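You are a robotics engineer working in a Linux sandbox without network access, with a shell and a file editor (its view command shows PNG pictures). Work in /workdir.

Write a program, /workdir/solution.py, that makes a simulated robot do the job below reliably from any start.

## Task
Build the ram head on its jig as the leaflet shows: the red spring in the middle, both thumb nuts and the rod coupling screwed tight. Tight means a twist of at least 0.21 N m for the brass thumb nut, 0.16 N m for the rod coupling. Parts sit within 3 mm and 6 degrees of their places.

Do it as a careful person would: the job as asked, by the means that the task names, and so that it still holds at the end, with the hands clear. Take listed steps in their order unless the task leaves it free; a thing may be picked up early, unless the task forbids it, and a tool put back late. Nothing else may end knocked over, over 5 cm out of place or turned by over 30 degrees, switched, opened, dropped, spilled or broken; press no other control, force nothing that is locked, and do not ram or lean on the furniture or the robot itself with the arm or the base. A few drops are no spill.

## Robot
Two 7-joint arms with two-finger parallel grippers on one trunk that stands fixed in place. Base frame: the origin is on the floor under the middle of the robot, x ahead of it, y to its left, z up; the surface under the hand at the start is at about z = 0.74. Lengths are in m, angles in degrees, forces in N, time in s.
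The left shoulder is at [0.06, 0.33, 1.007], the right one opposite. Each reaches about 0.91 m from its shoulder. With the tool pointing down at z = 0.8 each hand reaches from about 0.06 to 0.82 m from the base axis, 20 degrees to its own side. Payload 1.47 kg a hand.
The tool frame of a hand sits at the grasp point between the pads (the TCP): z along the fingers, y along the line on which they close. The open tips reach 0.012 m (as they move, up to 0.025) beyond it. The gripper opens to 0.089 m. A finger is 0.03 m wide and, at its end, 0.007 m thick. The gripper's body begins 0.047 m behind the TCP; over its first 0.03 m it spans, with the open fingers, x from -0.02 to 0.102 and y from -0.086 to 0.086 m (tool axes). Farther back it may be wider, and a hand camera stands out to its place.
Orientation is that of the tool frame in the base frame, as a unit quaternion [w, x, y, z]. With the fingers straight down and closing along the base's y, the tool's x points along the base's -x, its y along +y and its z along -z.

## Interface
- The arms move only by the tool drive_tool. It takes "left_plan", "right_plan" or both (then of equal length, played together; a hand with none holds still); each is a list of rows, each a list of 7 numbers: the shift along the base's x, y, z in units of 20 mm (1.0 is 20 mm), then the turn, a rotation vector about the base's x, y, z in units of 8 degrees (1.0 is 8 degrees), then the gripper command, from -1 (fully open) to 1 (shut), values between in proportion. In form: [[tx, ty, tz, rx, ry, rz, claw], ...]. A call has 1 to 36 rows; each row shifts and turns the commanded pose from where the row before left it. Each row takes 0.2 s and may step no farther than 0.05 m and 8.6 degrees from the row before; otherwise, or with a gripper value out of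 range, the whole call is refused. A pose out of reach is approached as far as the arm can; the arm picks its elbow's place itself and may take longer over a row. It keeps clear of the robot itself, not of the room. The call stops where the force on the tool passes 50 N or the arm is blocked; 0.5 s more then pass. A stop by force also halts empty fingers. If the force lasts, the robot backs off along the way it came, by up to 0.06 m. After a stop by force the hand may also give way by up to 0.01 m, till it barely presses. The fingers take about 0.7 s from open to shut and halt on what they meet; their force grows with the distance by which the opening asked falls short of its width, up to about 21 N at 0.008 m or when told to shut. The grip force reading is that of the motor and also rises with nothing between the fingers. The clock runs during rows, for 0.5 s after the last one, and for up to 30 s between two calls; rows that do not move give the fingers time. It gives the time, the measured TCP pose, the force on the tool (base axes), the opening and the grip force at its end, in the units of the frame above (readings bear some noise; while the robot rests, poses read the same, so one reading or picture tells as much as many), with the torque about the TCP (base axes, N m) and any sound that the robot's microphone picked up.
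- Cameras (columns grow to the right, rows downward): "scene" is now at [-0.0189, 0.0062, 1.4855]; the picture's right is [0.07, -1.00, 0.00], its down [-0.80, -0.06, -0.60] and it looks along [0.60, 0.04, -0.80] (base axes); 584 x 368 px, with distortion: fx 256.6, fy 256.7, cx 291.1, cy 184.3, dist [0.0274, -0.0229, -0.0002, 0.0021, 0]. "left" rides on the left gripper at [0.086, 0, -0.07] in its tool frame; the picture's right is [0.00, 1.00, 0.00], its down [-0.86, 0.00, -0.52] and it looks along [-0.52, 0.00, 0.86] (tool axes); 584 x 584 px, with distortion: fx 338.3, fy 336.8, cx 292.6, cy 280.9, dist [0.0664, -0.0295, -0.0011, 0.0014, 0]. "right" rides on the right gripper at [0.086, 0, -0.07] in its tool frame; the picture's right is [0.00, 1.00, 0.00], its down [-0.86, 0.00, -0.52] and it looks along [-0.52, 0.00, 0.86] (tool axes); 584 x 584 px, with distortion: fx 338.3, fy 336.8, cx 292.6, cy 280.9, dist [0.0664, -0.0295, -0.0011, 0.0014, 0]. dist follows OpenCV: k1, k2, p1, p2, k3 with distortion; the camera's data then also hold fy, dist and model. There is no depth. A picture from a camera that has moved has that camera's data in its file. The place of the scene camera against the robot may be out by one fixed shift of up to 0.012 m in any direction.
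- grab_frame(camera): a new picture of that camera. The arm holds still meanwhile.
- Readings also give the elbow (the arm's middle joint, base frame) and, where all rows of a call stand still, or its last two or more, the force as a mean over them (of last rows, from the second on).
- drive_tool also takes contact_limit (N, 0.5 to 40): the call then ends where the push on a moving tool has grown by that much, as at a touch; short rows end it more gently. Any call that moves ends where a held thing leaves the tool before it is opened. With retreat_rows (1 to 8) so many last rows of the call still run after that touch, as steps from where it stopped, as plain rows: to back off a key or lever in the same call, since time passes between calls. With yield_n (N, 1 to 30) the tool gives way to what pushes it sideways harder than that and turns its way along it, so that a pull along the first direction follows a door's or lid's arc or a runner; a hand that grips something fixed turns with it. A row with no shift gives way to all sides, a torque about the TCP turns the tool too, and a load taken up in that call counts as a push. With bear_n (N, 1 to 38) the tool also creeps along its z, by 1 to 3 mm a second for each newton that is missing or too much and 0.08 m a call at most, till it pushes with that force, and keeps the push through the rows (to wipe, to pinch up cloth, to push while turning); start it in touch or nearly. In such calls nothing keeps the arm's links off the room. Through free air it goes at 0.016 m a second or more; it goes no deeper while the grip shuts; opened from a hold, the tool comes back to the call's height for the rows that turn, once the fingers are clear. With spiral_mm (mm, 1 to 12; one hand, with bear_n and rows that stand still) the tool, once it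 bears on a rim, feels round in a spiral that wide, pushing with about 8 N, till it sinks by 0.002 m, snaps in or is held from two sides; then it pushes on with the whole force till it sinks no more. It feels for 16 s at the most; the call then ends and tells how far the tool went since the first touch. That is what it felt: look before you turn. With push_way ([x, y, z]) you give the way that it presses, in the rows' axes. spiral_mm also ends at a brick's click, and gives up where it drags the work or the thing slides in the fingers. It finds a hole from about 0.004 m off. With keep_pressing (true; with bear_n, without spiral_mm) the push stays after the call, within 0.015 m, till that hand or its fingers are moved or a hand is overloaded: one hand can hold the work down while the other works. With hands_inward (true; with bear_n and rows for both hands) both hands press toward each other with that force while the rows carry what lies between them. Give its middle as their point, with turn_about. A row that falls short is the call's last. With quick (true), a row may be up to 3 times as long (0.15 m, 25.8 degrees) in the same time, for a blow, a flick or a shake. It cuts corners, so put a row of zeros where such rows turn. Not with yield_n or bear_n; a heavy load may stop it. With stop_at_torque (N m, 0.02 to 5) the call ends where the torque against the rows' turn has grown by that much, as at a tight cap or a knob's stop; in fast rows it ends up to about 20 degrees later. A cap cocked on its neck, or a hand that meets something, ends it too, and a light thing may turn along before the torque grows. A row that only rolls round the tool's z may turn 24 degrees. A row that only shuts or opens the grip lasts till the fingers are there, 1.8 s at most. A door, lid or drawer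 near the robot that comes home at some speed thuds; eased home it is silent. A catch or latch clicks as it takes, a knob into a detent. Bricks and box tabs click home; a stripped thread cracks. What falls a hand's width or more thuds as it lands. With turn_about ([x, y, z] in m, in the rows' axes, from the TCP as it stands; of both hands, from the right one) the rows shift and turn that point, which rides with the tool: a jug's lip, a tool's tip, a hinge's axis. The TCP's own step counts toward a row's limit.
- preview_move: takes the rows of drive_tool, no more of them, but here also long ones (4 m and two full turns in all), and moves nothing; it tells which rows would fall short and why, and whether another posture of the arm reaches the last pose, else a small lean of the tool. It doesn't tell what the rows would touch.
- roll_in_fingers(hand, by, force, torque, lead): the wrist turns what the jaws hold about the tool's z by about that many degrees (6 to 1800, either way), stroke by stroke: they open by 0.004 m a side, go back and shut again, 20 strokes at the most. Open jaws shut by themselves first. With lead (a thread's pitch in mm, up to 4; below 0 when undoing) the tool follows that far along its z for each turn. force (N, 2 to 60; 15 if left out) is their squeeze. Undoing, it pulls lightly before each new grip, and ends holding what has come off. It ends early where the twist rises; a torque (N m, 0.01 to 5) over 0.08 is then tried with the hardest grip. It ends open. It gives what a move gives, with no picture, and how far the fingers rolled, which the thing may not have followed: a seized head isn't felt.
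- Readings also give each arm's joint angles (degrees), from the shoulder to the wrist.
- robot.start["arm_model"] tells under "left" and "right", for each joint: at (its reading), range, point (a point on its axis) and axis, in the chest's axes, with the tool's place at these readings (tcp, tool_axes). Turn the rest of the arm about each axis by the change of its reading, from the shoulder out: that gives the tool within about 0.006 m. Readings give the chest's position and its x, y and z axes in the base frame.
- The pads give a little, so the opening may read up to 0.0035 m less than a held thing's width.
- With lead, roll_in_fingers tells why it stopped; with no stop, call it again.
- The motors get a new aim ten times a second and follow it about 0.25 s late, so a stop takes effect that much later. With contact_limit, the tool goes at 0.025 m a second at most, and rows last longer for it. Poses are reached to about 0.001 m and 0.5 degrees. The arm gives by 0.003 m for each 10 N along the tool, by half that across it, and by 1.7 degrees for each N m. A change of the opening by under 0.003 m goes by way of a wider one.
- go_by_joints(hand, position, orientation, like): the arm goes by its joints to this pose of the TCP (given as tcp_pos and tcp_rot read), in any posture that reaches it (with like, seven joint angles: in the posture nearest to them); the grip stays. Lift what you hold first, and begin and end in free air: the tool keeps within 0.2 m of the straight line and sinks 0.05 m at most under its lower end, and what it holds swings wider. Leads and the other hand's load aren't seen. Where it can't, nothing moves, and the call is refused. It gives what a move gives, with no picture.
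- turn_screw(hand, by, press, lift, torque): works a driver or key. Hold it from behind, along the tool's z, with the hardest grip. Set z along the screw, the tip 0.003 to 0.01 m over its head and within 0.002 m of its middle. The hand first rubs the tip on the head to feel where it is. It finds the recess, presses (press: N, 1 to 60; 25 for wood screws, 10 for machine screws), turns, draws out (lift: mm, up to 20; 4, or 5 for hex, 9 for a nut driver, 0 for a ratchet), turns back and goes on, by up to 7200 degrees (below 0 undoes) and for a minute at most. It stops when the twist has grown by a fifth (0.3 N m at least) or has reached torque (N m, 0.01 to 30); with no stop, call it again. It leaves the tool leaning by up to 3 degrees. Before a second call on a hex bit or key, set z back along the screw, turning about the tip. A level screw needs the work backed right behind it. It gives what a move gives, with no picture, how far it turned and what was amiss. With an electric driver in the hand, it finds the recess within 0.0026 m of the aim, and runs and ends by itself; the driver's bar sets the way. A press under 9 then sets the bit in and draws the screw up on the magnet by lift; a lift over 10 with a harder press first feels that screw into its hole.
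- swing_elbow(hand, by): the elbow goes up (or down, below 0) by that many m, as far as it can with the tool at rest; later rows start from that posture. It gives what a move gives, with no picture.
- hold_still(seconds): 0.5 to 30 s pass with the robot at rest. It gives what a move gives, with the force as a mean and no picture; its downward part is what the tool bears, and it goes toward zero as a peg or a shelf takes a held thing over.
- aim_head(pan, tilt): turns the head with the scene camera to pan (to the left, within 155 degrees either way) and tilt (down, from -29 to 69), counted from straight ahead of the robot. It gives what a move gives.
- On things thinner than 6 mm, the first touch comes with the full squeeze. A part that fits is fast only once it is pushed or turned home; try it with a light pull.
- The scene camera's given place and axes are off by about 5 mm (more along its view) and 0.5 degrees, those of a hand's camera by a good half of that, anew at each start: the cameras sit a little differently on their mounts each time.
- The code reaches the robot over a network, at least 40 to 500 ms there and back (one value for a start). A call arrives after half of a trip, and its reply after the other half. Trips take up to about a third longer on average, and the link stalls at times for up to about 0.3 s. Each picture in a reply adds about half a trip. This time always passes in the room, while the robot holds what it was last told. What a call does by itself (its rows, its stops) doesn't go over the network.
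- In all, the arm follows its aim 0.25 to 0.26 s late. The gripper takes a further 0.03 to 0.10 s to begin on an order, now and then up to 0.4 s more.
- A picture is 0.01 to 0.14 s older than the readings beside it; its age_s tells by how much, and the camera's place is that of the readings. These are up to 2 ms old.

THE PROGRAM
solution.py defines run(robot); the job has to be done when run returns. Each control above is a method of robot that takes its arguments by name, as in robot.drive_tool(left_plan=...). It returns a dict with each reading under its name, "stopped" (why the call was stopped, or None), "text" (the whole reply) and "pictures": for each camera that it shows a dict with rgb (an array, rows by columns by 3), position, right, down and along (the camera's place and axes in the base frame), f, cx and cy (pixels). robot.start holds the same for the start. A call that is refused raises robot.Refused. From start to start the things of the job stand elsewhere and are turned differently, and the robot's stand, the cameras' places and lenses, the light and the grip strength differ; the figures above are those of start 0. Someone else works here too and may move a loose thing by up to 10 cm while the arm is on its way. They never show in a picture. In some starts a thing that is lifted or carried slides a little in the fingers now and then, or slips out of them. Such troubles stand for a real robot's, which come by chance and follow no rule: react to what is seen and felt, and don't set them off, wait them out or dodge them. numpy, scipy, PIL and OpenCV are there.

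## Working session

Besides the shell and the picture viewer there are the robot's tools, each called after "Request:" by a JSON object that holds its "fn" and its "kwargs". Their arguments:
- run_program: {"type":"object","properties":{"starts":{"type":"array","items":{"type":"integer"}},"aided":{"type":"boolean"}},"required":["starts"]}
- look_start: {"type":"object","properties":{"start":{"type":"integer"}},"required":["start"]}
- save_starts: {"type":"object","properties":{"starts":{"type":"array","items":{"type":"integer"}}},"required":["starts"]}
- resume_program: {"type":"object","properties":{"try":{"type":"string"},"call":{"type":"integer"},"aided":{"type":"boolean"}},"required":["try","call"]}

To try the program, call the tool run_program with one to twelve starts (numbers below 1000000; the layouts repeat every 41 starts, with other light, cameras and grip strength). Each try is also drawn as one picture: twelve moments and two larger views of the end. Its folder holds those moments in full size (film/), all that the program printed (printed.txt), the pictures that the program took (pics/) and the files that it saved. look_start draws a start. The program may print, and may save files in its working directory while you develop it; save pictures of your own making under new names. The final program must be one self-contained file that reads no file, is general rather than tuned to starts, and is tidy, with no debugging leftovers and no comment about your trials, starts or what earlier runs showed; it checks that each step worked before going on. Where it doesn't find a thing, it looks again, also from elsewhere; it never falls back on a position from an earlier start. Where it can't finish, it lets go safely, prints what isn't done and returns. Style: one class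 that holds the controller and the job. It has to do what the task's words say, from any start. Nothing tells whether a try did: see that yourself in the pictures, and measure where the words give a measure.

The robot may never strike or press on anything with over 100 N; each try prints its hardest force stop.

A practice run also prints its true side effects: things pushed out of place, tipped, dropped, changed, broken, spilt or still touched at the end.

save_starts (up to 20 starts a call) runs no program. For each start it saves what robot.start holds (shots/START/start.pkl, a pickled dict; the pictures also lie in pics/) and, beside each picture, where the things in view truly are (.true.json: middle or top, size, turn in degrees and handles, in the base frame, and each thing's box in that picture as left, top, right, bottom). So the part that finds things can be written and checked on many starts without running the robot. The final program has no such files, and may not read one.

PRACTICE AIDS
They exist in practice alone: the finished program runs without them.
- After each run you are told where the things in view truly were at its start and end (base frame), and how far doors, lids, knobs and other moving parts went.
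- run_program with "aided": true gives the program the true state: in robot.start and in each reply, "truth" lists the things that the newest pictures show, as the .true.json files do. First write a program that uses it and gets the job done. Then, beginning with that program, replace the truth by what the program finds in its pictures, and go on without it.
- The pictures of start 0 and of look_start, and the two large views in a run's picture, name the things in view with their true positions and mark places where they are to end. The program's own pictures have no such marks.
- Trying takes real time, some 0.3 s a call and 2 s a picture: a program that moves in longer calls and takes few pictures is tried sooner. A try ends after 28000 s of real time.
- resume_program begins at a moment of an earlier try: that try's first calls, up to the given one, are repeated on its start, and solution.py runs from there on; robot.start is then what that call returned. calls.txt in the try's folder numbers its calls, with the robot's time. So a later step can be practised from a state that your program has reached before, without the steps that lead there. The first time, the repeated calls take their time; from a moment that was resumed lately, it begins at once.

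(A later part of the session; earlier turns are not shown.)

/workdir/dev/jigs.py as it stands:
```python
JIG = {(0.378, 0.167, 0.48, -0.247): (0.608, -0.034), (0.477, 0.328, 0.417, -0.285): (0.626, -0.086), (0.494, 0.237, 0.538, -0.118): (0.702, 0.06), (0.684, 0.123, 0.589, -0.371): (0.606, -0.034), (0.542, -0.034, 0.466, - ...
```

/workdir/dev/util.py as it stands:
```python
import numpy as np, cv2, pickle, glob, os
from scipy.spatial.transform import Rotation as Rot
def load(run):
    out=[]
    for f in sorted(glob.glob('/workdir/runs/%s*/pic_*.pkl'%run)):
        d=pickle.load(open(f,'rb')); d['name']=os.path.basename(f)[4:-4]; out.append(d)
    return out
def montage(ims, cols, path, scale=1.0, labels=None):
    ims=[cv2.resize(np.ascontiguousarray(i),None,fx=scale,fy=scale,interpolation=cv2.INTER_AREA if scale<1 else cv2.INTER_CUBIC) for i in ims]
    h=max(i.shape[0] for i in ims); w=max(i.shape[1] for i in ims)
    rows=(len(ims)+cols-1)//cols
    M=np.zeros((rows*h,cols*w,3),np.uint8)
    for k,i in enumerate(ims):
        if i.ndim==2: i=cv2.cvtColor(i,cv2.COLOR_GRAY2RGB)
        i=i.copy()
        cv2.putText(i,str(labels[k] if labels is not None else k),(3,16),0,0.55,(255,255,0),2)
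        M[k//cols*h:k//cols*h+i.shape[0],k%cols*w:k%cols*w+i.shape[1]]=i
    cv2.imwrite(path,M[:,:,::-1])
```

```bash
cd /workdir; cut -c1-420 runs/007_start0/log.txt | grep -v '^ pre\|^ up' | sed 's/the force on the tool changed by as much as was asked; the commanded pose now lies on the row.s line, as far along as the tool got/CONTACT/' | awk '{print}' | cut -c1-330
```

```text
 down t 11.2 [ 0.4872 -0.0044  0.8045] err [-0.8 -0.4 -1. ] lean [ 0.3 -0. ] F [0.1, -0.3, 0.1] T [0.03, -0.01, -0.01] gap 0.036 0.0 None
 shut t 12.7 [ 0.4872 -0.0044  0.8048] err [-0.8 -0.4 -0.7] lean [ 0.3 -0.2] F [-0.1, 1.1, 1.1] T [0.02, -0.01, 0.0] gap 0.0218 20.6 None
punch0 a t 17.6 [ 0.6089 -0.0287  0.8794] err [-0.4  1.5  0.6] lean [ 0.2 -0.1] F [0.1, -0.7, -0.9] T [0.0, -0.02, -0.01] gap 0.0218 21.4 None
punch0 b t 18.6 [ 0.6099 -0.03    0.8683] err [0.6 0.2 0.5] lean [ 0.2 -0.1] F [-1.0, 0.1, -0.8] T [0.02, -0.02, 0.01] gap 0.0218 20.3 None
punch0 b t 19.6 [ 0.6089 -0.0297  0.8594] err [-0.4  0.5 -0.4] lean [ 0.2 -0.1] F [0.6, -0.1, -1.1] T [-0.04, 0.01, -0.03] gap 0.0218 20.8 None
punch0 in t 22.6 [ 0.6094 -0.0301  0.8179] err [0.1 0.1 0.1] lean [ 0.2 -0.1] F [0.1, -1.3, -0.5] T [0.0, -0.05, 0.03] gap 0.0218 20.9 stopped in row 3 (left hand): CONTACT
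punch0 open t 23.8 [ 0.6082 -0.03    0.8172]  lean [ 0.2 -0.1] F [0.1, -0.8, 0.7] T [-0.01, -0.01, 0.01] gap 0.0273 0.2 None
 down t 34.0 [0.3777 0.1673 0.806 ] err [-0.3  0.3  0.5] lean [0. 0.] F [0.7, -0.2, 0.1] T [-0.01, 0.01, -0.02] gap 0.0358 0.1 None
 shut t 35.2 [0.3777 0.1673 0.8062] err [-0.3  0.3  0.7] lean [0. 0.] F [-0.2, 0.4, 0.5] T [0.02, 0.02, -0.01] gap 0.0221 21.1 None
punch1 a t 41.2 [ 0.6511 -0.029   0.8809] err [0.  0.2 0.7] lean [ 0.  -0.2] F [0.2, -0.4, -1.1] T [0.0, 0.01, 0.03] gap 0.0221 20.8 None
punch1 b t 42.2 [ 0.6513 -0.0289  0.8696] err [0.2 0.3 0.4] lean [ 0.  -0.2] F [-0.6, 0.1, -0.5] T [0.0, 0.01, 0.0] gap 0.0221 21.0 None
punch1 b t 43.3 [ 0.6514 -0.0293  0.861 ] err [ 0.3  0.1 -0.2] lean [ 0. -0.] F [-0.4, -1.0, -1.0] T [0.01, -0.02, -0.02] gap 0.0221 20.2 None
punch1 in t 45.8 [ 0.6511 -0.0297  0.8191] err [ 0.  -0.3 -0.1] lean [ 0. -0.] F [0.3, 0.6, 2.0] T [-0.03, 0.02, 0.0] gap 0.0221 20.4 None
punch1 open t 47.1 [ 0.6511 -0.0294  0.8174]  lean [ 0. -0.] F [0.9, -0.9, 0.2] T [0.02, 0.03, 0.03] gap 0.0269 0.2 None
 down t 57.4 [0.3494 0.0771 0.8045] err [-0.6 -0.9 -1. ] lean [-0.5  0.2] F [0.3, -0.7, -0.1] T [-0.02, 0.01, 0.02] gap 0.036 0.1 None
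 shut t 58.7 [0.3495 0.0769 0.8049] err [-0.5 -1.1 -0.6] lean [-0.5  0. ] F [0.0, 0.6, -0.2] T [-0.03, -0.01, 0.01] gap 0.0219 21.3 None
punch2 a t 64.2 [0.6285 0.0047 0.8788] err [-2.  -0.3 -0.1] lean [-0.2  0.2] F [0.4, -0.4, -1.3] T [-0.03, 0.01, 0.0] gap 0.0219 21.2 None
punch2 b t 65.5 [0.6311 0.0057 0.869 ] err [0.6 0.7 1.1] lean [-0.2  0.2] F [0.1, 0.0, -1.4] T [0.01, -0.03, 0.03] gap 0.0219 20.9 None
punch2 b t 66.6 [0.6316 0.0056 0.8604] err [1.2 0.6 0.5] lean [-0.1  0.1] F [-0.2, 0.3, -0.4] T [0.01, -0.01, -0.01] gap 0.0219 21.1 None
punch2 in t 69.2 [0.631 0.005 0.818] err [ 0.4 -0.   0.1] lean [-0.2  0.1] F [-0.7, 0.0, 1.1] T [-0.03, 0.05, 0.0] gap 0.0219 21.0 None
punch2 open t 70.4 [0.6308 0.0051 0.8172]  lean [-0.2  0.1] F [-1.2, -0.2, 0.7] T [-0.02, -0.04, 0.0] gap 0.027 0.1 None
 down t 83.2 [0.4482 0.392  0.8046] err [-1.8  2.  -0.9] lean [-0.2  0. ] F [1.2, 0.3, 0.4] T [-0.01, 0.01, 0.01] gap 0.0362 0.1 None
 shut t 84.5 [0.4483 0.3919 0.8047] err [-1.7  1.9 -0.8] lean [-0.2  0. ] F [0.5, 0.0, 1.1] T [0.01, 0.0, 0.01] gap 0.0219 20.9 None
punch3 a t 92.3 [0.5877 0.0062 0.8771] err [-1.3 -2.1 -1.6] lean [-0.2 -0.2] F [-0.1, -0.9, -0.8] T [0.0, 0.01, 0.0] gap 0.0219 21.3 None
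punch3 b t 93.4 [0.5897 0.0089 0.8677] err [0.7 0.6 0. ] lean [-0.2 -0.2] F [0.0, -0.5, -0.5] T [0.0, -0.02, -0.02] gap 0.0219 21.0 None
punch3 b t 94.5 [0.5886 0.008  0.8603] err [-0.4 -0.3  0.6] lean [-0.2 -0.2] F [0.2, 0.2, -0.1] T [0.01, 0.02, 0.02] gap 0.0219 20.7 None
punch3 in t 97.4 [0.5887 0.0082 0.8177] err [-0.3 -0.1  0. ] lean [-0.2 -0.2] F [0.5, 0.0, -0.5] T [0.01, 0.0, -0.01] gap 0.0219 20.7 stopped in row 3 (left hand): CONTACT
punch3 open t 98.8 [0.5881 0.0076 0.8186]  lean [-0.1 -0.2] F [0.1, 0.0, 0.8] T [0.0, 0.01, 0.02] gap 0.0271 0.0 None
 down t 111.6 [0.6501 0.424  0.8067] err [0.1 0.  1.2] lean [-0.2 -0.2] F [-0.1, -0.3, 0.1] T [0.02, -0.02, 0.0] gap 0.0361 0.0 None
 shut t 113.0 [0.6502 0.424  0.8069] err [0.2 0.  1.4] lean [-0.1 -0.2] F [-0.7, -0.2, 0.5] T [0.0, -0.03, 0.02] gap 0.0222 21.4 None
punch4 a t 119.7 [ 0.5692 -0.0294  0.8811] err [1.1 0.8 0.2] lean [0.  0.2] F [0.4, -0.1, -0.9] T [0.05, 0.02, -0.02] gap 0.0222 20.8 None
punch4 b t 120.8 [ 0.5685 -0.0291  0.8693] err [ 0.5  1.2 -0.6] lean [0.1 0.2] F [0.1, -0.1, -0.5] T [-0.02, 0.0, -0.02] gap 0.0222 21.4 None
punch4 b t 121.9 [ 0.5679 -0.0314  0.8625] err [-0.1 -1.1  0.6] lean [0.1 0.2] F [-0.4, 0.1, -1.6] T [-0.01, 0.0, -0.02] gap 0.0222 21.1 None
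punch4 in t 124.5 [ 0.568  -0.0303  0.8197] err [ 0.3 -0.1 -0.2] lean [0.3 0.2] F [2.7, 0.9, 0.7] T [0.04, -0.1, -0.01] gap 0.0222 21.2 None
punch4 open t 125.9 [ 0.5666 -0.0304  0.8185]  lean [0.2 0.2] F [0.1, -0.2, -0.3] T [0.0, -0.01, 0.01] gap 0.0271 0.2 None
 down t 137.0 [0.7606 0.3397 0.8072] err [ 0.6 -0.3  1.7] lean [-0.2 -0.3] F [0.7, 0.6, -0.4] T [0.0, -0.01, 0.0] gap 0.0361 0.0 None
 shut t 138.3 [0.7607 0.3398 0.8067] err [ 0.7 -0.2  1.2] lean [-0.2 -0.3] F [-0.3, 0.3, 0.2] T [0.0, 0.0, 0.0] gap 0.0218 20.9 None
punch5 a t 145.1 [ 0.5882 -0.067   0.8814] err [-0.6 -1.2  0.7] lean [-0.  -0.3] F [0.2, -0.1, -1.6] T [-0.02, 0.0, 0.02] gap 0.0218 20.3 None
punch5 b t 146.3 [ 0.5885 -0.0663  0.8711] err [-0.3 -0.5  1.4] lean [-0.  -0.3] F [-0.3, -0.3, -1.0] T [0.02, 0.0, 0.01] gap 0.0218 20.8 None
punch5 b t 147.3 [ 0.5888 -0.0663  0.8616] err [-0.  -0.5 -0.1] lean [-0.  -0.3] F [-0.5, 0.1, -1.0] T [-0.01, 0.03, -0.02] gap 0.0218 20.7 None
punch5 in t 149.9 [ 0.5894 -0.0661  0.8206] err [ 0.6 -0.3  0.9] lean [-0.  -0.3] F [-0.6, 0.1, -0.5] T [-0.03, 0.02, 0.04] gap 0.0218 21.2 None
punch5 open t 151.2 [ 0.5893 -0.0661  0.8205]  lean [-0.  -0.3] F [-1.1, 0.0, 0.4] T [-0.02, 0.02, -0.01] gap 0.0274 0.2 None
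 down t 166.0 [ 0.5728 -0.1527  0.8059] err [-0.2 -0.7  0.4] lean [-0.1  0.2] F [-0.4, -0.5, -0.2] T [-0.02, -0.01, -0.02] gap 0.0356 0.1 None
 shut t 167.4 [ 0.5729 -0.1528  0.806 ] err [-0.1 -0.8  0.5] lean [-0.1  0.2] F [0.4, -0.4, 0.6] T [-0.01, -0.02, -0.01] gap 0.0222 21.1 None
punch6 a t 172.0 [ 0.6292 -0.0673  0.8809] err [-1.1 -1.5  0.9] lean [-0.  -0.3] F [0.4, 1.4, 0.1] T [0.0, 0.01, -0.01] gap 0.0222 20.7 None
punch6 b t 173.1 [ 0.6307 -0.0659  0.8698] err [ 0.3 -0.   0.8] lean [-0.1 -0.2] F [0.1, 0.2, -0.5] T [-0.01, 0.0, -0.03] gap 0.0222 20.9 None
punch6 b t 174.2 [ 0.6311 -0.0659  0.8603] err [ 0.8 -0.1 -0.7] lean [-0.  -0.3] F [-0.1, -0.7, -0.7] T [0.03, 0.03, 0.02] gap 0.0222 21.0 None
punch6 in t 177.0 [ 0.6304 -0.0659  0.8192] err [-0.  -0.   0.2] lean [-0.1 -0.2] F [0.2, -0.6, 0.8] T [0.04, 0.01, 0.01] gap 0.0222 20.9 stopped in row 3 (right hand): CONTACT
punch6 open t 178.2 [ 0.6304 -0.066   0.8178]  lean [-0.1 -0.2] F [-0.8, -0.2, 0.4] T [0.02, -0.01, 0.03] gap 0.0274 0.1 None
 down t 188.8 [ 0.4798 -0.2468  0.7747] err [-0.2  0.2 -0.3] lean [-0.1  0.1] F [-0.4, -0.3, 0.6] T [-0.01, 0.03, -0.03] gap 0.0331 0.1 None
 shut t 190.4 [ 0.4804 -0.2467  0.7749] err [ 0.4  0.3 -0.1] lean [-0.   0.2] F [0.3, 0.2, 0.1] T [0.0, 0.01, -0.01] gap 0.0199 20.8 None
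spring0 a t 197.6 [ 0.6096 -0.0311  0.8698] err [-0.  -2.1 -0.1] lean [-0.  -0.5] F [-0.6, 0.6, -0.1] T [0.01, 0.0, 0.04] gap 0.0199 21.1 None
spring0 b t 198.8 [ 0.608  -0.0293  0.8584] err [-1.6 -0.3 -0.5] lean [-0.  -0.5] F [-0.7, -0.5, 0.7] T [-0.02, -0.06, 0.01] gap 0.0199 21.2 None
spring0 b t 199.9 [ 0.6109 -0.0289  0.8524] err [1.3 0.2 1.5] lean [ 0.1 -0.4] F [0.5, 0.2, -0.1] T [0.01, 0.02, 0.02] gap 0.0199 20.5 None
spring0 in t 201.9 [ 0.6103 -0.0291  0.8369] err [ 0.7 -0.1  0. ] lean [-0.  -0.5] F [-0.7, -0.6, 0.6] T [0.0, -0.01, 0.03] gap 0.0199 20.9 stopped in row 1 (right hand): CONTACT
spring0 open t 203.2 [ 0.6092 -0.0291  0.8358]  lean [-0.  -0.5] F [-0.4, 0.6, -0.6] T [0.01, 0.0, 0.0] gap 0.0239 0.0 None
 down t 213.8 [ 0.4197 -0.3385  0.775 ] err [0.7 0.5 0. ] lean [-0.1 -0.2] F [-0.5, -0.2, -0.1] T [0.04, -0.02, -0.01] gap 0.034 0.0 None
 shut t 215.1 [ 0.4197 -0.3385  0.7752] err [0.7 0.5 0.2] lean [-0.1 -0.2] F [-0.6, -0.4, 0.7] T [-0.01, 0.01, 0.03] gap 0.0203 21.0 None
spring1 a t 221.5 [ 0.6497 -0.0303  0.8714] err [-1.4 -0.7  1.2] lean [-0.   0.5] F [0.6, 0.5, -0.5] T [-0.03, 0.01, -0.01] gap 0.0203 20.6 None
spring1 b t 222.8 [ 0.6515 -0.0291  0.8579] err [ 0.4  0.5 -1.3] lean [-0.1  0.4] F [-0.3, 0.5, 0.4] T [0.03, -0.01, 0.01] gap 0.0203 20.8 None
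spring1 b t 223.8 [ 0.6508 -0.0292  0.852 ] err [-0.3  0.4  0.8] lean [-0.1  0.4] F [-0.3, -0.5, -0.4] T [0.0, -0.05, -0.01] gap 0.0203 21.1 None
spring1 in t 225.3 [ 0.651  -0.029   0.8371] err [-0.1  0.6 -0.1] lean [-0.1  0.4] F [-1.0, 0.8, 1.2] T [-0.02, 0.04, 0.01] gap 0.0203 20.3 None
spring1 open t 226.6 [ 0.6505 -0.0293  0.8361]  lean [-0.1  0.4] F [-0.1, 0.1, 0.3] T [0.03, 0.01, -0.04] gap 0.0239 0.1 None
 down t 236.1 [ 0.6188 -0.1672  0.7753] err [-1.2  0.8  0.3] lean [-0.2  0.2] F [0.9, 0.1, -0.1] T [0.01, 0.02, 0.03] gap 0.0339 0.1 None
 shut t 237.5 [ 0.6187 -0.1672  0.7752] err [-1.3  0.8  0.2] lean [-0.2  0.2] F [0.9, -0.6, 0.4] T [0.03, -0.01, -0.01] gap 0.0194 20.6 None
spring2 a t 242.7 [0.6287 0.0071 0.87  ] err [-1.7  0.  -0.2] lean [-0.1  0.1] F [0.2, 0.0, 0.3] T [-0.02, 0.0, 0.03] gap 0.0194 20.5 None
spring2 b t 243.8 [0.631  0.008  0.8592] err [0.5 0.9 0. ] lean [-0.2  0.1] F [-0.3, -0.3, 0.7] T [0.03, 0.03, -0.02] gap 0.0194 21.0 None
spring2 b t 244.9 [0.6308 0.0068 0.8511] err [ 0.3 -0.3 -0.1] lean [-0.2  0.1] F [0.7, 0.0, -1.1] T [0.01, 0.01, -0.01] gap 0.0194 21.1 None
spring2 in t 246.3 [0.6302 0.0078 0.8369] err [-0.3  0.7 -0.3] lean [-0.2  0.1] F [-1.1, -0.8, 2.6] T [-0.04, 0.0, 0.0] gap 0.0194 21.0 None
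spring2 open t 247.6 [0.6304 0.0079 0.8359]  lean [-0.2  0.1] F [-0.3, 0.7, -0.4] T [0.01, 0.01, 0.02] gap 0.0242 0.0 None
 down t 258.8 [ 0.4996 -0.1542  0.7753] err [-1.4 -1.2  0.3] lean [-0.2  0. ] F [0.0, 0.0, -0.3] T [0.02, 0.0, -0.01] gap 0.0331 0.0 None
 shut t 260.0 [ 0.4998 -0.1536  0.7756] err [-1.2 -0.6  0.6] lean [-0.2  0. ] F [-0.9, 0.0, 0.3] T [0.01, -0.02, 0.0] gap 0.0195 20.7 None
spring3 a t 265.5 [0.5899 0.0061 0.8707] err [1.  0.4 0.1] lean [ 0.  -0.2] F [0.4, 0.7, 0.5] T [-0.03, 0.02, 0.04] gap 0.0195 20.7 None
spring3 b t 266.6 [0.5884 0.0048 0.8584] err [-0.5 -0.9 -1.2] lean [ 0.  -0.2] F [-0.6, -0.6, 0.0] T [0.02, 0.0, -0.02] gap 0.0195 20.9 None
spring3 b t 267.9 [0.5885 0.0053 0.8521] err [-0.4 -0.4  0.5] lean [ 0.  -0.2] F [-0.7, -0.6, 1.1] T [0.01, -0.01, 0.04] gap 0.0195 21.2 None
spring3 in t 269.4 [0.5887 0.0066 0.8376] err [-0.2  0.9  0. ] lean [-0.1 -0.1] F [0.3, -1.4, 3.3] T [0.01, 0.07, 0.0] gap 0.0195 21.0 None
spring3 open t 270.7 [0.5887 0.0068 0.8365]  lean [ 0.  -0.2] F [-0.2, -0.6, -0.1] T [-0.02, 0.0, 0.0] gap 0.0248 0.1 None
 down t 281.4 [ 0.4921 -0.323   0.775 ] err [0.1 0.  0. ] lean [-0.2 -0.1] F [-0.4, 0.2, -0.2] T [0.0, 0.03, -0.03] gap 0.0337 0.0 None
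 shut t 282.7 [ 0.492 -0.323  0.775] err [0. 0. 0.] lean [-0.2 -0.1] F [-1.0, 0.9, -0.1] T [0.01, 0.04, 0.02] gap 0.0201 21.0 None
spring4 a t 289.4 [ 0.5681 -0.0318  0.87  ] err [-0. -2.  0.] lean [-0.1  0.1] F [0.1, 0.3, 0.4] T [-0.02, 0.06, 0.05] gap 0.0201 20.7 None
spring4 b t 290.4 [ 0.5676 -0.0291  0.8588] err [-0.5  0.7 -0.2] lean [-0.1  0.1] F [-0.9, -0.3, 0.4] T [0.01, 0.01, 0.0] gap 0.0201 21.3 None
spring4 b t 291.6 [ 0.5684 -0.0289  0.851 ] err [0.2 0.9 0. ] lean [-0.2  0.1] F [-0.4, 0.2, -0.4] T [0.03, 0.01, -0.01] gap 0.0201 21.2 None
spring4 in t 293.1 [ 0.5681 -0.0295  0.8368] err [-0.   0.3 -0.2] lean [-0.1  0.1] F [-0.2, -0.3, 0.2] T [0.0, 0.02, 0.01] gap 0.0201 21.4 None
spring4 open t 294.3 [ 0.5678 -0.0298  0.836 ]  lean [-0.2  0.1] F [-0.5, -0.6, -0.1] T [0.01, 0.0, -0.01] gap 0.024 0.0 None
 down t 304.3 [ 0.4883 -0.0983  0.7751] err [-0.7 -0.3  0.1] lean [ 0.1 -0.1] F [0.6, -0.5, -0.3] T [0.01, 0.0, 0.02] gap 0.034 0.0 None
 shut t 305.6 [ 0.4882 -0.0982  0.7753] err [-0.8 -0.2  0.3] lean [ 0.1 -0.1] F [-0.3, 0.1, 0.2] T [-0.01, 0.01, 0.02] gap 0.0196 21.1 None
spring5 a t 311.2 [ 0.5871 -0.0654  0.8704] err [-1.8  0.6  0.1] lean [-0.1  0.2] F [-0.5, 0.0, -0.2] T [-0.03, -0.01, 0.0] gap 0.0196 21.1 None
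spring5 b t 312.3 [ 0.5898 -0.0668  0.8592] err [ 0.9 -0.8 -0.1] lean [-0.1  0.2] F [1.5, 0.2, -0.8] T [0.01, 0.0, 0.01] gap 0.0196 21.1 None
spring5 b t 313.4 [ 0.5883 -0.0669  0.8512] err [-0.6 -0.9 -0.1] lean [-0.1  0.2] F [-0.1, 0.2, 0.0] T [0.0, -0.02, 0.01] gap 0.0196 21.1 None
spring5 in t 314.9 [ 0.5893 -0.0664  0.8375] err [ 0.4 -0.4  0.2] lean [-0.1  0.2] F [-0.6, -0.6, 1.6] T [-0.02, 0.01, 0.02] gap 0.0196 20.4 None
spring5 open t 316.4 [ 0.5895 -0.0662  0.8365]  lean [-0.   0.2] F [-0.2, 0.1, -0.3] T [-0.03, -0.02, 0.0] gap 0.0246 0.0 None
 down t 327.3 [ 0.5609 -0.2728  0.7736] err [-1.1  0.2 -1.4] lean [-0.2 -0.5] F [0.1, 0.8, 0.1] T [0.03, -0.01, 0.0] gap 0.0336 0.0 None
 shut t 328.8 [ 0.5614 -0.2728  0.7738] err [-0.6  0.2 -1.2] lean [-0.2 -0.5] F [-0.4, 0.6, -1.1] T [-0.03, 0.03, 0.0] gap 0.0192 21.1 None
spring6 a t 334.2 [ 0.6304 -0.0646  0.8684] err [-0.   1.2 -0.4] lean [-0.2  0.2] F [-0.4, 0.2, -0.2] T [0.0, 0.01, -0.02] gap 0.0192 21.3 None
spring6 b t 335.3 [ 0.6297 -0.0658  0.8594] err [-0.7  0.   1.6] lean [-0.2  0.2] F [-0.1, -0.8, -0.3] T [0.0, -0.01, 0.0] gap 0.0192 20.7 None
spring6 b t 336.4 [ 0.6309 -0.0655  0.8489] err [ 0.5  0.3 -0.9] lean [-0.2  0.2] F [-0.4, -0.2, 0.1] T [-0.02, -0.03, 0.02] gap 0.0192 21.0 None
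spring6 in t 337.8 [ 0.6307 -0.0662  0.836 ] err [ 0.3 -0.4  0.2] lean [-0.2  0.2] F [-0.8, 0.2, -0.4] T [0.03, -0.02, 0.02] gap 0.0192 20.8 None
spring6 open t 339.4 [ 0.6306 -0.0662  0.8359]  lean [-0.2  0.2] F [0.6, -0.2, -0.3] T [-0.02, 0.0, -0.02] gap 0.0245 0.1 None
 down t 350.6 [ 0.554  -0.4441  0.7849] err [ 1.3  0.4 -0.1] lean [0. 0.] F [-0.1, 0.5, 1.0] T [0.0, 0.01, 0.0] gap 0.0314 0.2 None
 shut t 351.9 [ 0.5539 -0.4442  0.7852] err [1.2 0.3 0.2] lean [0. 0.] F [-0.3, 0.6, -0.2] T [-0.01, 0.0, 0.01] gap 0.0174 20.8 None
sleeve a t 358.2 [0.6094 0.0288 0.9172] err [-0.2  1.1  0.5] lean [-0.  -0.2] F [-1.3, -0.5, 0.1] T [0.03, -0.03, 0.0] gap 0.0174 20.7 None
sleeve b t 359.3 [0.6096 0.0275 0.9043] err [ 0.  -0.2 -1.4] lean [-0.  -0.2] F [-0.9, 0.5, 0.6] T [-0.03, 0.01, 0.02] gap 0.0174 21.6 None
sleeve b t 360.3 [0.6094 0.0276 0.8978] err [-0.3 -0.2  0.1] lean [-0.1 -0.2] F [0.2, 0.9, -0.4] T [-0.03, 0.01, 0.02] gap 0.0174 21.3 None
sleeve in t 363.4 [0.6097 0.0282 0.8521] err [ 0.1  0.5 14.9] lean [-0.  -0.2] F [0.3, 0.3, 0.8] T [0.02, -0.04, -0.02] gap 0.0176 21.2 stopped in row 4 (right hand): CONTACT
sleeve spiral t 377.7 [0.6096 0.0299 0.8371] err [-0.2  1.  -0.2] lean [-0.3 -1.6] F [-1.2, -0.4, 0.9] T [-0.02, -0.01, -0.01] gap 0.0176 20.6 stopped in row 3 (right hand): it sank and bears again, or is held from two sides; the commanded pose is now the measured one
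ce: 20.6
right_joint angles: [29.1, 45.9, 6.8, 71.5, -6.8, 64.1, -51.6]
right_elbow: [0.2722, -0.2018, 1.1738]
right joints allow a turn about the tool's z of: [250.0, -140.0]
the right tool went since the first touch: [-0.0004, 0.0015, -0.0149]
chest position: [0.0, 0.0002, 1.007]
chest axes: [[1.0, 0.0, 0.0], [0.0, 1.0, 0.0], [0.0, 0.0, 1.0]]
head pan, tilt: [4.3, 53.2]
stopped in row 3 (right hand): it sank and bears again, or is held from two sides; the commanded pose is now the measured one
sleeve open t 379.3 [0.6095 0.0301 0.8372]  lean [-0.3 -1.6] F [-0.2, 0.6, 0.3] T [0.02, 0.0, 0.02] gap 0.0224 0.0 None
 down t 389.9 [ 0.6214 -0.3438  0.7845] err [ 0.1 -1.5 -0.5] lean [-0.1 -0.1] F [-0.6, -0.1, -0.9] T [0.01, 0.02, 0.01] gap 0.0316 0.1 None
 shut t 391.1 [ 0.6214 -0.3439  0.7847] err [ 0.1 -1.6 -0.3] lean [-0.1 -0.1] F [0.6, -0.6, -0.1] T [0.01, 0.02, 0.02] gap 0.0177 20.7 None
sleeve a t 396.5 [ 0.6105 -0.0874  0.9169] err [0.9 1.2 0.7] lean [0.  0.3] F [0.2, -1.0, 0.4] T [0.01, 0.02, -0.01] gap 0.0177 21.1 None
sleeve b t 397.6 [ 0.6103 -0.0894  0.9052] err [ 0.7 -0.8 -0. ] lean [0.  0.3] F [0.3, -0.5, -0.6] T [0.07, -0.01, -0.02] gap 0.0177 20.9 None
sleeve b t 398.6 [ 0.6086 -0.0884  0.8968] err [-1.   0.2 -0.4] lean [0.  0.3] F [-0.1, 0.5, -0.9] T [-0.01, -0.01, 0.0] gap 0.0177 21.0 None
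sleeve in t 401.6 [ 0.6105 -0.0881  0.8519] err [ 0.9  0.5 15.2] lean [0.  0.3] F [0.7, 0.4, 1.3] T [0.04, -0.02, 0.01] gap 0.0177 20.7 stopped in row 4 (right hand): CONTACT
sleeve spiral t 410.4 [ 0.6104 -0.0892  0.8365] err [ 0.8 -0.5 -0.2] lean [0.  0.5] F [0.0, 0.7, 0.6] T [0.0, 0.01, 0.05] gap 0.0172 21.0 stopped in row 3 (right hand): it sank and bears again, or is held from two sides; the commanded pose is now the measured one
e: 21.0
right_joint angles: [16.7, 33.0, 8.2, 93.8, -5.0, 53.4, -62.5]
right_elbow: [0.2499, -0.2655, 1.2266]
right joints allow a turn about the tool's z of: [270.0, -140.0]
the right tool went since the first touch: [-0.0004, -0.0013, -0.0154]
chest position: [0.0, 0.0002, 1.007]
chest axes: [[1.0, 0.0, 0.0], [0.0, 1.0, 0.0], [0.0, 0.0, 1.0]]
head pan, tilt: [4.3, 53.2]
stopped in row 3 (right hand): it sank and bears again, or is held from two sides; the commanded pose is now the measured one
sleeve open t 411.9 [ 0.6105 -0.0894  0.8364]  lean [0.  0.5] F [-0.3, 0.4, 0.9] T [0.01, 0.0, 0.01] gap 0.0223 0.0 None
 down t 427.6 [0.7333 0.213  0.7759] err [1.2 0.4 0.9] lean [0.3 0. ] F [-0.4, 0.4, -0.8] T [-0.03, 0.0, -0.03] gap 0.0411 0.0 None
 shut t 429.6 [0.7332 0.2124 0.7764] err [ 1.1 -0.2  1.4] lean [0.3 0. ] F [1.4, -0.7, 0.8] T [-0.03, 0.02, 0.1] gap 0.0278 21.0 None
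plate a t 436.9 [ 0.609 -0.031  0.908] err [-0.6 -0.1  0.1] lean [ 0.  -0.2] F [-0.4, 0.3, -4.8] T [0.0, 0.02, 0.0] gap 0.0278 20.6 None
plate b t 438.0 [ 0.6096 -0.0309  0.8975] err [ 0.  -0.   0.6] lean [ 0.1 -0.2] F [-0.3, -0.4, -3.5] T [0.01, 0.0, -0.04] gap 0.0278 20.9 None
plate b t 439.1 [ 0.61   -0.0312  0.8889] err [ 0.4 -0.3  0. ] lean [ 0.1 -0.2] F [-0.8, -0.1, -4.5] T [0.02, -0.01, 0.02] gap 0.0278 21.0 None
plate in t 441.0 [ 0.6089 -0.0311  0.8644] err [-0.7 -0.2  0. ] lean [ 0.1 -0.2] F [1.3, 1.1, -2.7] T [-0.04, -0.05, -0.14] gap 0.0278 20.7 None
plate open t 442.2 [ 0.6088 -0.0321  0.8642]  lean [-0.1 -0.2] F [0.7, -0.6, -0.8] T [0.04, 0.0, 0.04] gap 0.0323 0.1 None
 down t 458.8 [ 0.6454 -0.2685  0.7696] err [0.4 0.6 0.6] lean [ 0.3 -0.1] F [0.0, 0.4, 0.8] T [0.04, 0.02, 0.0] gap 0.0404 0.0 None
 shut t 460.1 [ 0.6453 -0.2685  0.7697] err [0.3 0.6 0.7] lean [ 0.3 -0.1] F [-0.2, 0.6, 1.2] T [-0.02, 0.0, 0.0] gap 0.0281 21.2 None
nut a t 465.2 [ 0.6104 -0.0909  0.9025] err [0.3 0.7 1.3] lean [0.1 0.4] F [-0.8, -0.1, -0.7] T [0.03, -0.01, -0.01] gap 0.0281 21.2 None
nut b t 467.0 [ 0.6098 -0.0918  0.8904] err [-0.3 -0.2  0.2] lean [0.1 0.4] F [0.9, 0.2, -0.9] T [-0.04, 0.01, -0.01] gap 0.0281 20.7 None
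nut b t 468.1 [ 0.61   -0.0903  0.8816] err [-0.1  1.3 -0.6] lean [0.1 0.4] F [1.3, 0.1, -0.2] T [0.01, -0.02, -0.01] gap 0.0281 21.6 None
nut in t 469.3 [ 0.6102 -0.0922  0.8725] err [ 0.1 -0.6 -0.7] lean [0.1 0.4] F [1.0, 0.7, -0.8] T [0.03, -0.02, -0.02] gap 0.0281 20.9 None
roll {'by': 1440, 'lead': 1.25, 'torque': 0.28} t 532.0 [ 0.6101 -0.0915  0.868 ]  lean [ 0.4 -0.1] F [0.6, -1.1, -1.4] T [0.0, 0.02, 0.0] gap 0.0421 0.0 None
['fingers rolled: 1090.0', 'strokes: 7'] ['stopped', 'text', 't', 'chest position', 'chest axes', 'head pan, tilt', 'fingers rolled', 'strokes', 'truth', 'pictures']
roll {'by': 1440, 'lead': 1.25, 'torque': 0.28} t 601.9 [ 0.61   -0.0917  0.8641]  lean [ 0.4 -0.1] F [0.0, -0.6, -0.5] T [0.0, 0.01, 0.01] gap 0.0421 0.0 None
['fingers rolled: 1060.0', 'strokes: 7'] ['stopped', 'text', 't', 'chest position', 'chest axes', 'head pan, tilt', 'fingers rolled', 'strokes', 'truth', 'pictures']
roll {'by': 1440, 'lead': 1.25, 'torque': 0.28} t 637.9 [ 0.61   -0.0917  0.8638]  lean [ 0.5 -0.3] F [-0.5, 0.3, -0.1] T [-0.01, 0.02, -0.03] gap 0.0416 0.0 the twist at the wrist rose to the torque asked for
['fingers rolled: 276.0', 'strokes: 4', 'stopped: the twist at the wrist rose to the torque asked for'] ['stopped', 'text', 't', 'chest position', 'chest axes', 'head pan, tilt', 'fingers rolled', 'strokes', 'truth', 'pictures']
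 down t 650.5 [ 0.7511 -0.2042  0.7691] err [0.1 1.1 0.1] lean [ 0.1 -0.3] F [-0.1, -0.5, -0.5] T [0.02, -0.02, 0.0] gap 0.041 0.1 None
 shut t 651.8 [ 0.7511 -0.2042  0.7693] err [0.1 1.1 0.3] lean [ 0.1 -0.3] F [0.3, 0.3, 0.5] T [0.01, 0.01, 0.02] gap 0.0275 20.5 None
nut a t 658.3 [0.6105 0.032  0.9021] err [ 0.4 -0.5  1.3] lean [-0.   0.1] F [-0.1, 0.1, 0.0] T [0.02, -0.03, -0.03] gap 0.0275 21.4 None
nut b t 660.1 [0.6093 0.0335 0.8894] err [-0.8  1.  -0.4] lean [-0.   0.1] F [0.2, -0.4, -0.6] T [-0.02, 0.04, -0.02] gap 0.0275 20.4 None
nut b t 661.2 [0.6096 0.0325 0.8803] err [-0.5 -0.  -1.5] lean [-0.   0.1] F [0.5, -0.3, -0.7] T [0.03, -0.03, -0.01] gap 0.0275 20.9 None
nut in t 662.9 [0.6108 0.0325 0.8718] err [ 0.7 -0.  -1. ] lean [-0.   0.1] F [-0.9, -0.2, 0.4] T [-0.05, 0.01, 0.0] gap 0.0275 20.6 stopped in row 1 (right hand): CONTACT
roll {'by': 1440, 'lead': 1.25, 'torque': 0.28} t 725.1 [0.61   0.0319 0.8698]  lean [-0.7  0.1] F [0.4, -0.3, 0.1] T [-0.03, -0.01, -0.02] gap 0.0416 0.0 None
['fingers rolled: 1060.0', 'strokes: 7'] ['stopped', 'text', 't', 'chest position', 'chest axes', 'head pan, tilt', 'fingers rolled', 'strokes', 'truth', 'pictures']
roll {'by': 1440, 'lead': 1.25, 'torque': 0.28} t 794.5 [0.6102 0.0325 0.8658]  lean [-0.3  0.4] F [-0.1, -0.5, 0.5] T [0.02, 0.04, 0.01] gap 0.0416 0.1 None
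['fingers rolled: 1080.0', 'strokes: 7'] ['stopped', 'text', 't', 'chest position', 'chest axes', 'head pan, tilt', 'fingers rolled', 'strokes', 'truth', 'pictures']
roll {'by': 1440, 'lead': 1.25, 'torque': 0.28} t 868.5 [0.6092 0.0324 0.8642]  lean [-0.2  0. ] F [-0.6, -0.5, -0.7] T [0.02, -0.01, -0.03] gap 0.0416 0.0 None
['fingers rolled: 650.0', 'strokes: 8'] ['stopped', 'text', 't', 'chest position', 'chest axes', 'head pan, tilt', 'fingers rolled', 'strokes', 'truth', 'pictures']
roll {'by': 1440, 'lead': 1.25, 'torque': 0.28} t 944.5 [0.6099 0.0319 0.864 ]  lean [0.1 0.2] F [0.8, 0.8, 0.5] T [-0.05, 0.01, 0.0] gap 0.0421 0.1 the twist at the wrist rose to the torque asked for
['fingers rolled: 776.0', 'strokes: 9', 'stopped: the twist at the wrist rose to the torque asked for'] ['stopped', 'text', 't', 'chest position', 'chest axes', 'head pan, tilt', 'fingers rolled', 'strokes', 'truth', 'pictures']
 down t 958.8 [ 0.7393 -0.3832  0.7705] err [-1.2  0.9  1.5] lean [0.1 0. ] F [0.2, 0.9, -0.3] T [0.0, 0.0, -0.01] gap 0.0441 0.0 None
 shut t 960.3 [ 0.7392 -0.3838  0.7704] err [-1.3  0.3  1.4] lean [0.1 0. ] F [-0.3, -0.4, 0.9] T [0.0, -0.01, 0.03] gap 0.0298 20.8 None
nut a t 966.6 [ 0.6089 -0.0307  0.9223] err [ 0.1 -0.4  0.9] lean [0.1 0.3] F [-0.3, -0.2, -1.0] T [-0.02, 0.02, -0.02] gap 0.0298 20.3 None
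nut b t 967.7 [ 0.6083 -0.0307  0.9102] err [-0.5 -0.4 -0.2] lean [0.1 0.3] F [-0.5, 0.0, -1.0] T [-0.06, -0.01, 0.03] gap 0.0298 21.0 None
nut b t 968.8 [ 0.6096 -0.0291  0.9015] err [ 0.8  1.2 -0.9] lean [0.1 0.3] F [0.1, 0.2, -1.0] T [0.02, -0.01, -0.01] gap 0.0298 21.3 None
nut in t 970.2 [ 0.6092 -0.0301  0.8985] err [0.4 0.2 5.1] lean [-0.1  0.2] F [0.3, -0.7, -1.4] T [-0.01, 0.01, -0.02] gap 0.0298 21.0 stopped in row 1 (right hand): CONTACT
roll {'by': 1440, 'lead': 1.25, 'torque': 0.28} t 1034.0 [ 0.6093 -0.0295  0.8959]  lean [ 0.3 -0.2] F [0.3, 0.0, -1.0] T [-0.01, 0.0, 0.02] gap 0.0449 0.1 None
['fingers rolled: 1070.0', 'strokes: 7'] ['stopped', 'text', 't', 'chest position', 'chest axes', 'head pan, tilt', 'fingers rolled', 'strokes', 'truth', 'pictures']
roll {'by': 1440, 'lead': 1.25, 'torque': 0.28} t 1095.3 [ 0.6091 -0.0296  0.893 ]  lean [-0.2 -0.8] F [0.6, 0.1, -0.2] T [0.01, -0.01, -0.02] gap 0.0449 0.2 None
['fingers rolled: 900.0', 'strokes: 6'] ['stopped', 'text', 't', 'chest position', 'chest axes', 'head pan, tilt', 'fingers rolled', 'strokes', 'truth', 'pictures']
roll {'by': 1440, 'lead': 1.25, 'torque': 0.28} t 1153.3 [ 0.6094 -0.0295  0.8914]  lean [-0.8 -0.6] F [0.7, 0.4, -0.7] T [0.01, 0.01, 0.03] gap 0.0445 0.0 the twist at the wrist rose to the torque asked for
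['fingers rolled: 425.0', 'strokes: 6', 'stopped: the twist at the wrist rose to the torque asked for'] ['stopped', 'text', 't', 'chest position', 'chest axes', 'head pan, tilt', 'fingers rolled', 'strokes', 'truth', 'pictures']
```

View /workdir/runs/007_start0/film.png

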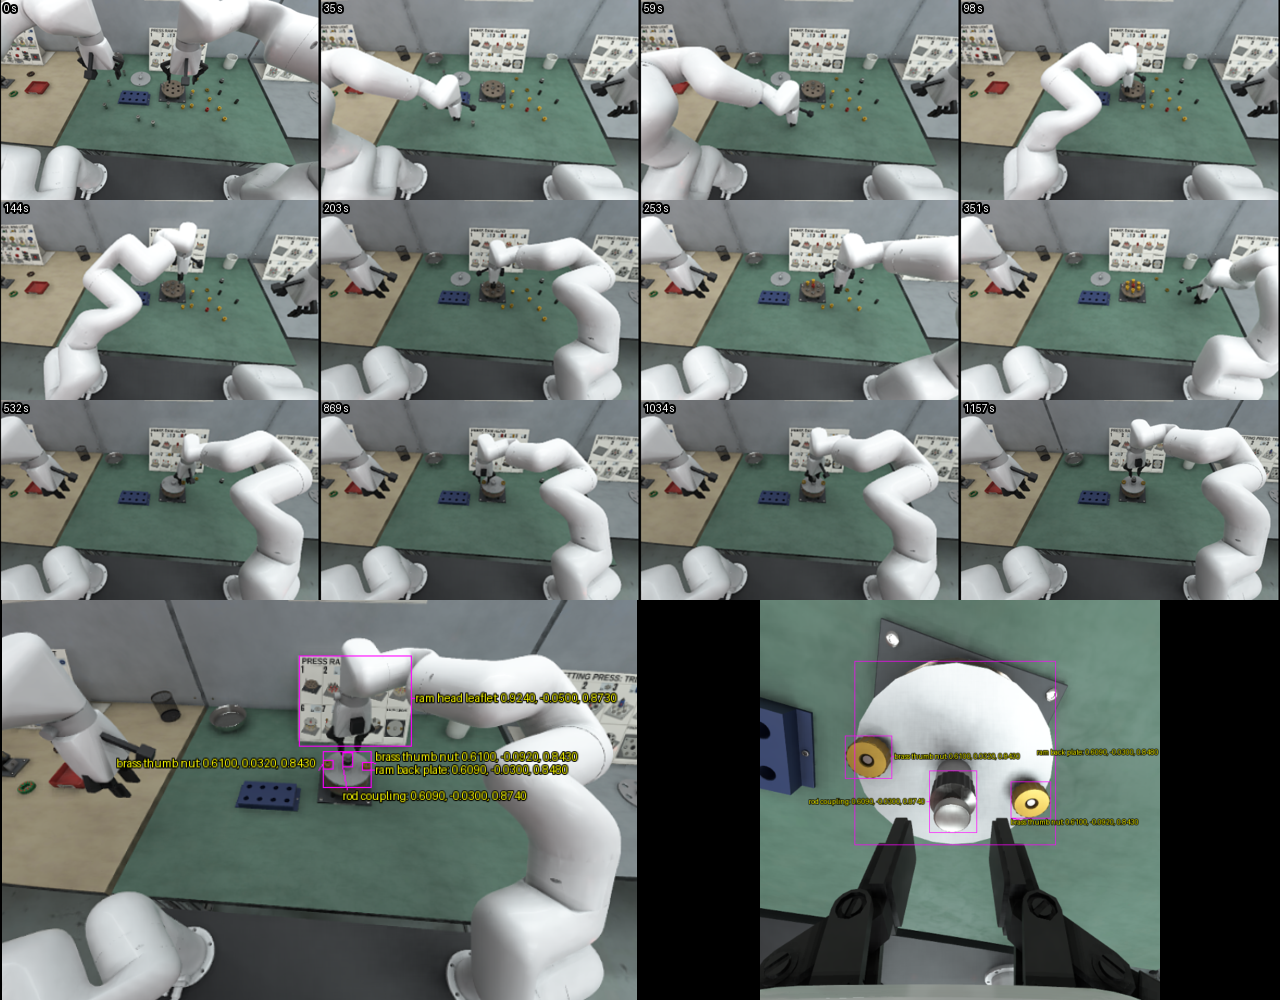

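```bash
cd /workdir
sed -n 255,307p runs/007_start0/calls.txt | cut -c1-140; python3 dev/jigs.py 2>&1 | tail -22
```

```text
255 462.1 s drive_tool
256 464.0 s drive_tool
257 465.2 s drive_tool
258 467.0 s drive_tool
259 468.1 s drive_tool
260 469.3 s drive_tool
261 469.8 s grab_frame
262 532.0 s roll_in_fingers
263 601.9 s roll_in_fingers
264 637.9 s roll_in_fingers
265 638.3 s grab_frame
266 640.1 s drive_tool
267 640.5 s grab_frame
268 641.8 s drive_tool
269 644.0 s drive_tool
270 646.2 s drive_tool
271 648.2 s drive_tool
272 650.5 s drive_tool
273 651.8 s drive_tool
274 654.0 s drive_tool
275 656.4 s drive_tool
276 658.3 s drive_tool
277 660.1 s drive_tool
278 661.2 s drive_tool
279 662.9 s drive_tool
280 663.2 s grab_frame
281 725.1 s roll_in_fingers
282 794.5 s roll_in_fingers
283 868.5 s roll_in_fingers
284 944.5 s roll_in_fingers
285 944.9 s grab_frame
286 946.5 s drive_tool
287 946.9 s grab_frame
288 948.1 s drive_tool
289 952.4 s drive_tool
290 954.7 s drive_tool
291 956.7 s drive_tool
292 958.8 s drive_tool
293 960.3 s drive_tool
294 962.5 s drive_tool
295 965.6 s drive_tool
296 966.6 s drive_tool
297 967.7 s drive_tool
298 968.8 s drive_tool
299 970.2 s drive_tool
300 970.5 s grab_frame
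301 1034.0 s roll_in_fingers
302 1095.3 s roll_in_fingers
303 1153.3 s roll_in_fingers
304 1153.8 s grab_frame
305 1155.4 s drive_tool
306 1155.8 s grab_frame
307 1157.0 s drive_tool
```

```bash
cd /workdir && cat dev/jigs.py; cat dev/lay.py | head -30; python3 -c "
import sys; sys.path.insert(0,'dev')
from util import *
D=load('007_start0')
montage([d['pic']['rgb'] for d in D],5,'pics/m.png',0.66,labels=[d['name'] for d in D])
"
```

```text
JIG = {(0.378, 0.167, 0.48, -0.247): (0.608, -0.034), (0.477, 0.328, 0.417, -0.285): (0.626, -0.086), (0.494, 0.237, 0.538, -0.118): (0.702, 0.06), (0.684, 0.123, 0.589, -0.371): (0.606, -0.034), (0.542, -0.034, 0.466, -0.32): (0.654, -0.088), (0.813, 0.381, 0.439, -0.153): (0.654, 0.072), (0.687, 0.254, 0.398, -0.304): (0.606, 0.066), (0.457, 0.134, 0.503, -0.281): (0.714, -0.078), (0.656, 0.176, 0.616, -0.387): (0.662, -0.082), (0.742, 0.276, 0.383, -0.314): (0.608, -0.082), (0.69, 0.3, 0.614, -0.288): (0.614, 0.012), (0.66, -0.018, 0.4, -0.409): (0.668, -0.128), (0.413, 0.18, 0.387, -0.337): (0.61, -0.132), (0.353, 0.033, 0.473, -0.399): (0.608, -0.128), (0.461, -0.087, 0.434, -0.41): (0.596, -0.026), (0.349, 0.173, 0.593, -0.392): (0.606, -0.08), (0.43, 0.313, 0.642, -0.273): (0.664, 0.068), (0.428, -0.031, 0.459, -0.506): (0.662, -0.08), (0.345, 0.235, 0.415, -0.43): (0.612, -0.13), (0.365, 0.133, 0.644, -0.307): (0.598, -0.02)}
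import sys, json; sys.path.insert(0,'/workdir/dev')
from util import *; from vis0 import *
ims=[]
for s in range(20):
    d=pickle.load(open('/workdir/shots/%d/start.pkl'%s,'rb'))
    best=None
    for cam in ('right','left','scene'):
        c=Cam(d['pictures'][cam]); res=0.002
        o=np.log(c.ortho(0.65,0,0.792,0.3,res).mean(-1).astype(np.float32)+10)
        for yaw in range(-30,30,2):
            T=np.zeros((65,65),np.float32)
            for k in range(7):
                a=np.radians(yaw+60*k); r=0.0415*(k<6)
                cv2.circle(T,(int(16*(32-r*np.sin(a)/res)),int(16*(32-r*np.cos(a)/res))),68,-1,-1,cv2.LINE_8,4)
            m=cv2.matchTemplate(o,cv2.GaussianBlur(T,(0,0),0.8),cv2.TM_CCOEFF_NORMED); a,b=np.unravel_index(m.argmax(),m.shape)
            if best is None or m.max()>best[0]: best=(round(float(m.max()),2),cam,round(0.95-(a+32)*res,3),round(0.3-(b+32)*res,3),yaw)
    x,y=best[2:4]
    th=json.load(open('/workdir/shots/%d/pics/000_scene.true.json'%s))['things']
    far=sorted([(round(min(np.hypot(t['centre'][0]-0.06,abs(t['centre'][1])-0.33),9),3),t['name'][:9],*t['centre'][:2]) for t in th])[-2:]
    print(s,best,'dL %.3f dR %.3f'%(np.hypot(x-.06,y-.33),np.hypot(x-.06,y+.33)),[tuple(map(str,f)) for f in far])
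    c=Cam(d['pictures']['scene'])
    ims.append(c.ortho(x,y,0.74,0.7,0.003)[100:350])
montage(ims[:12],3,'/workdir/pics/m1.png',1.0)
```

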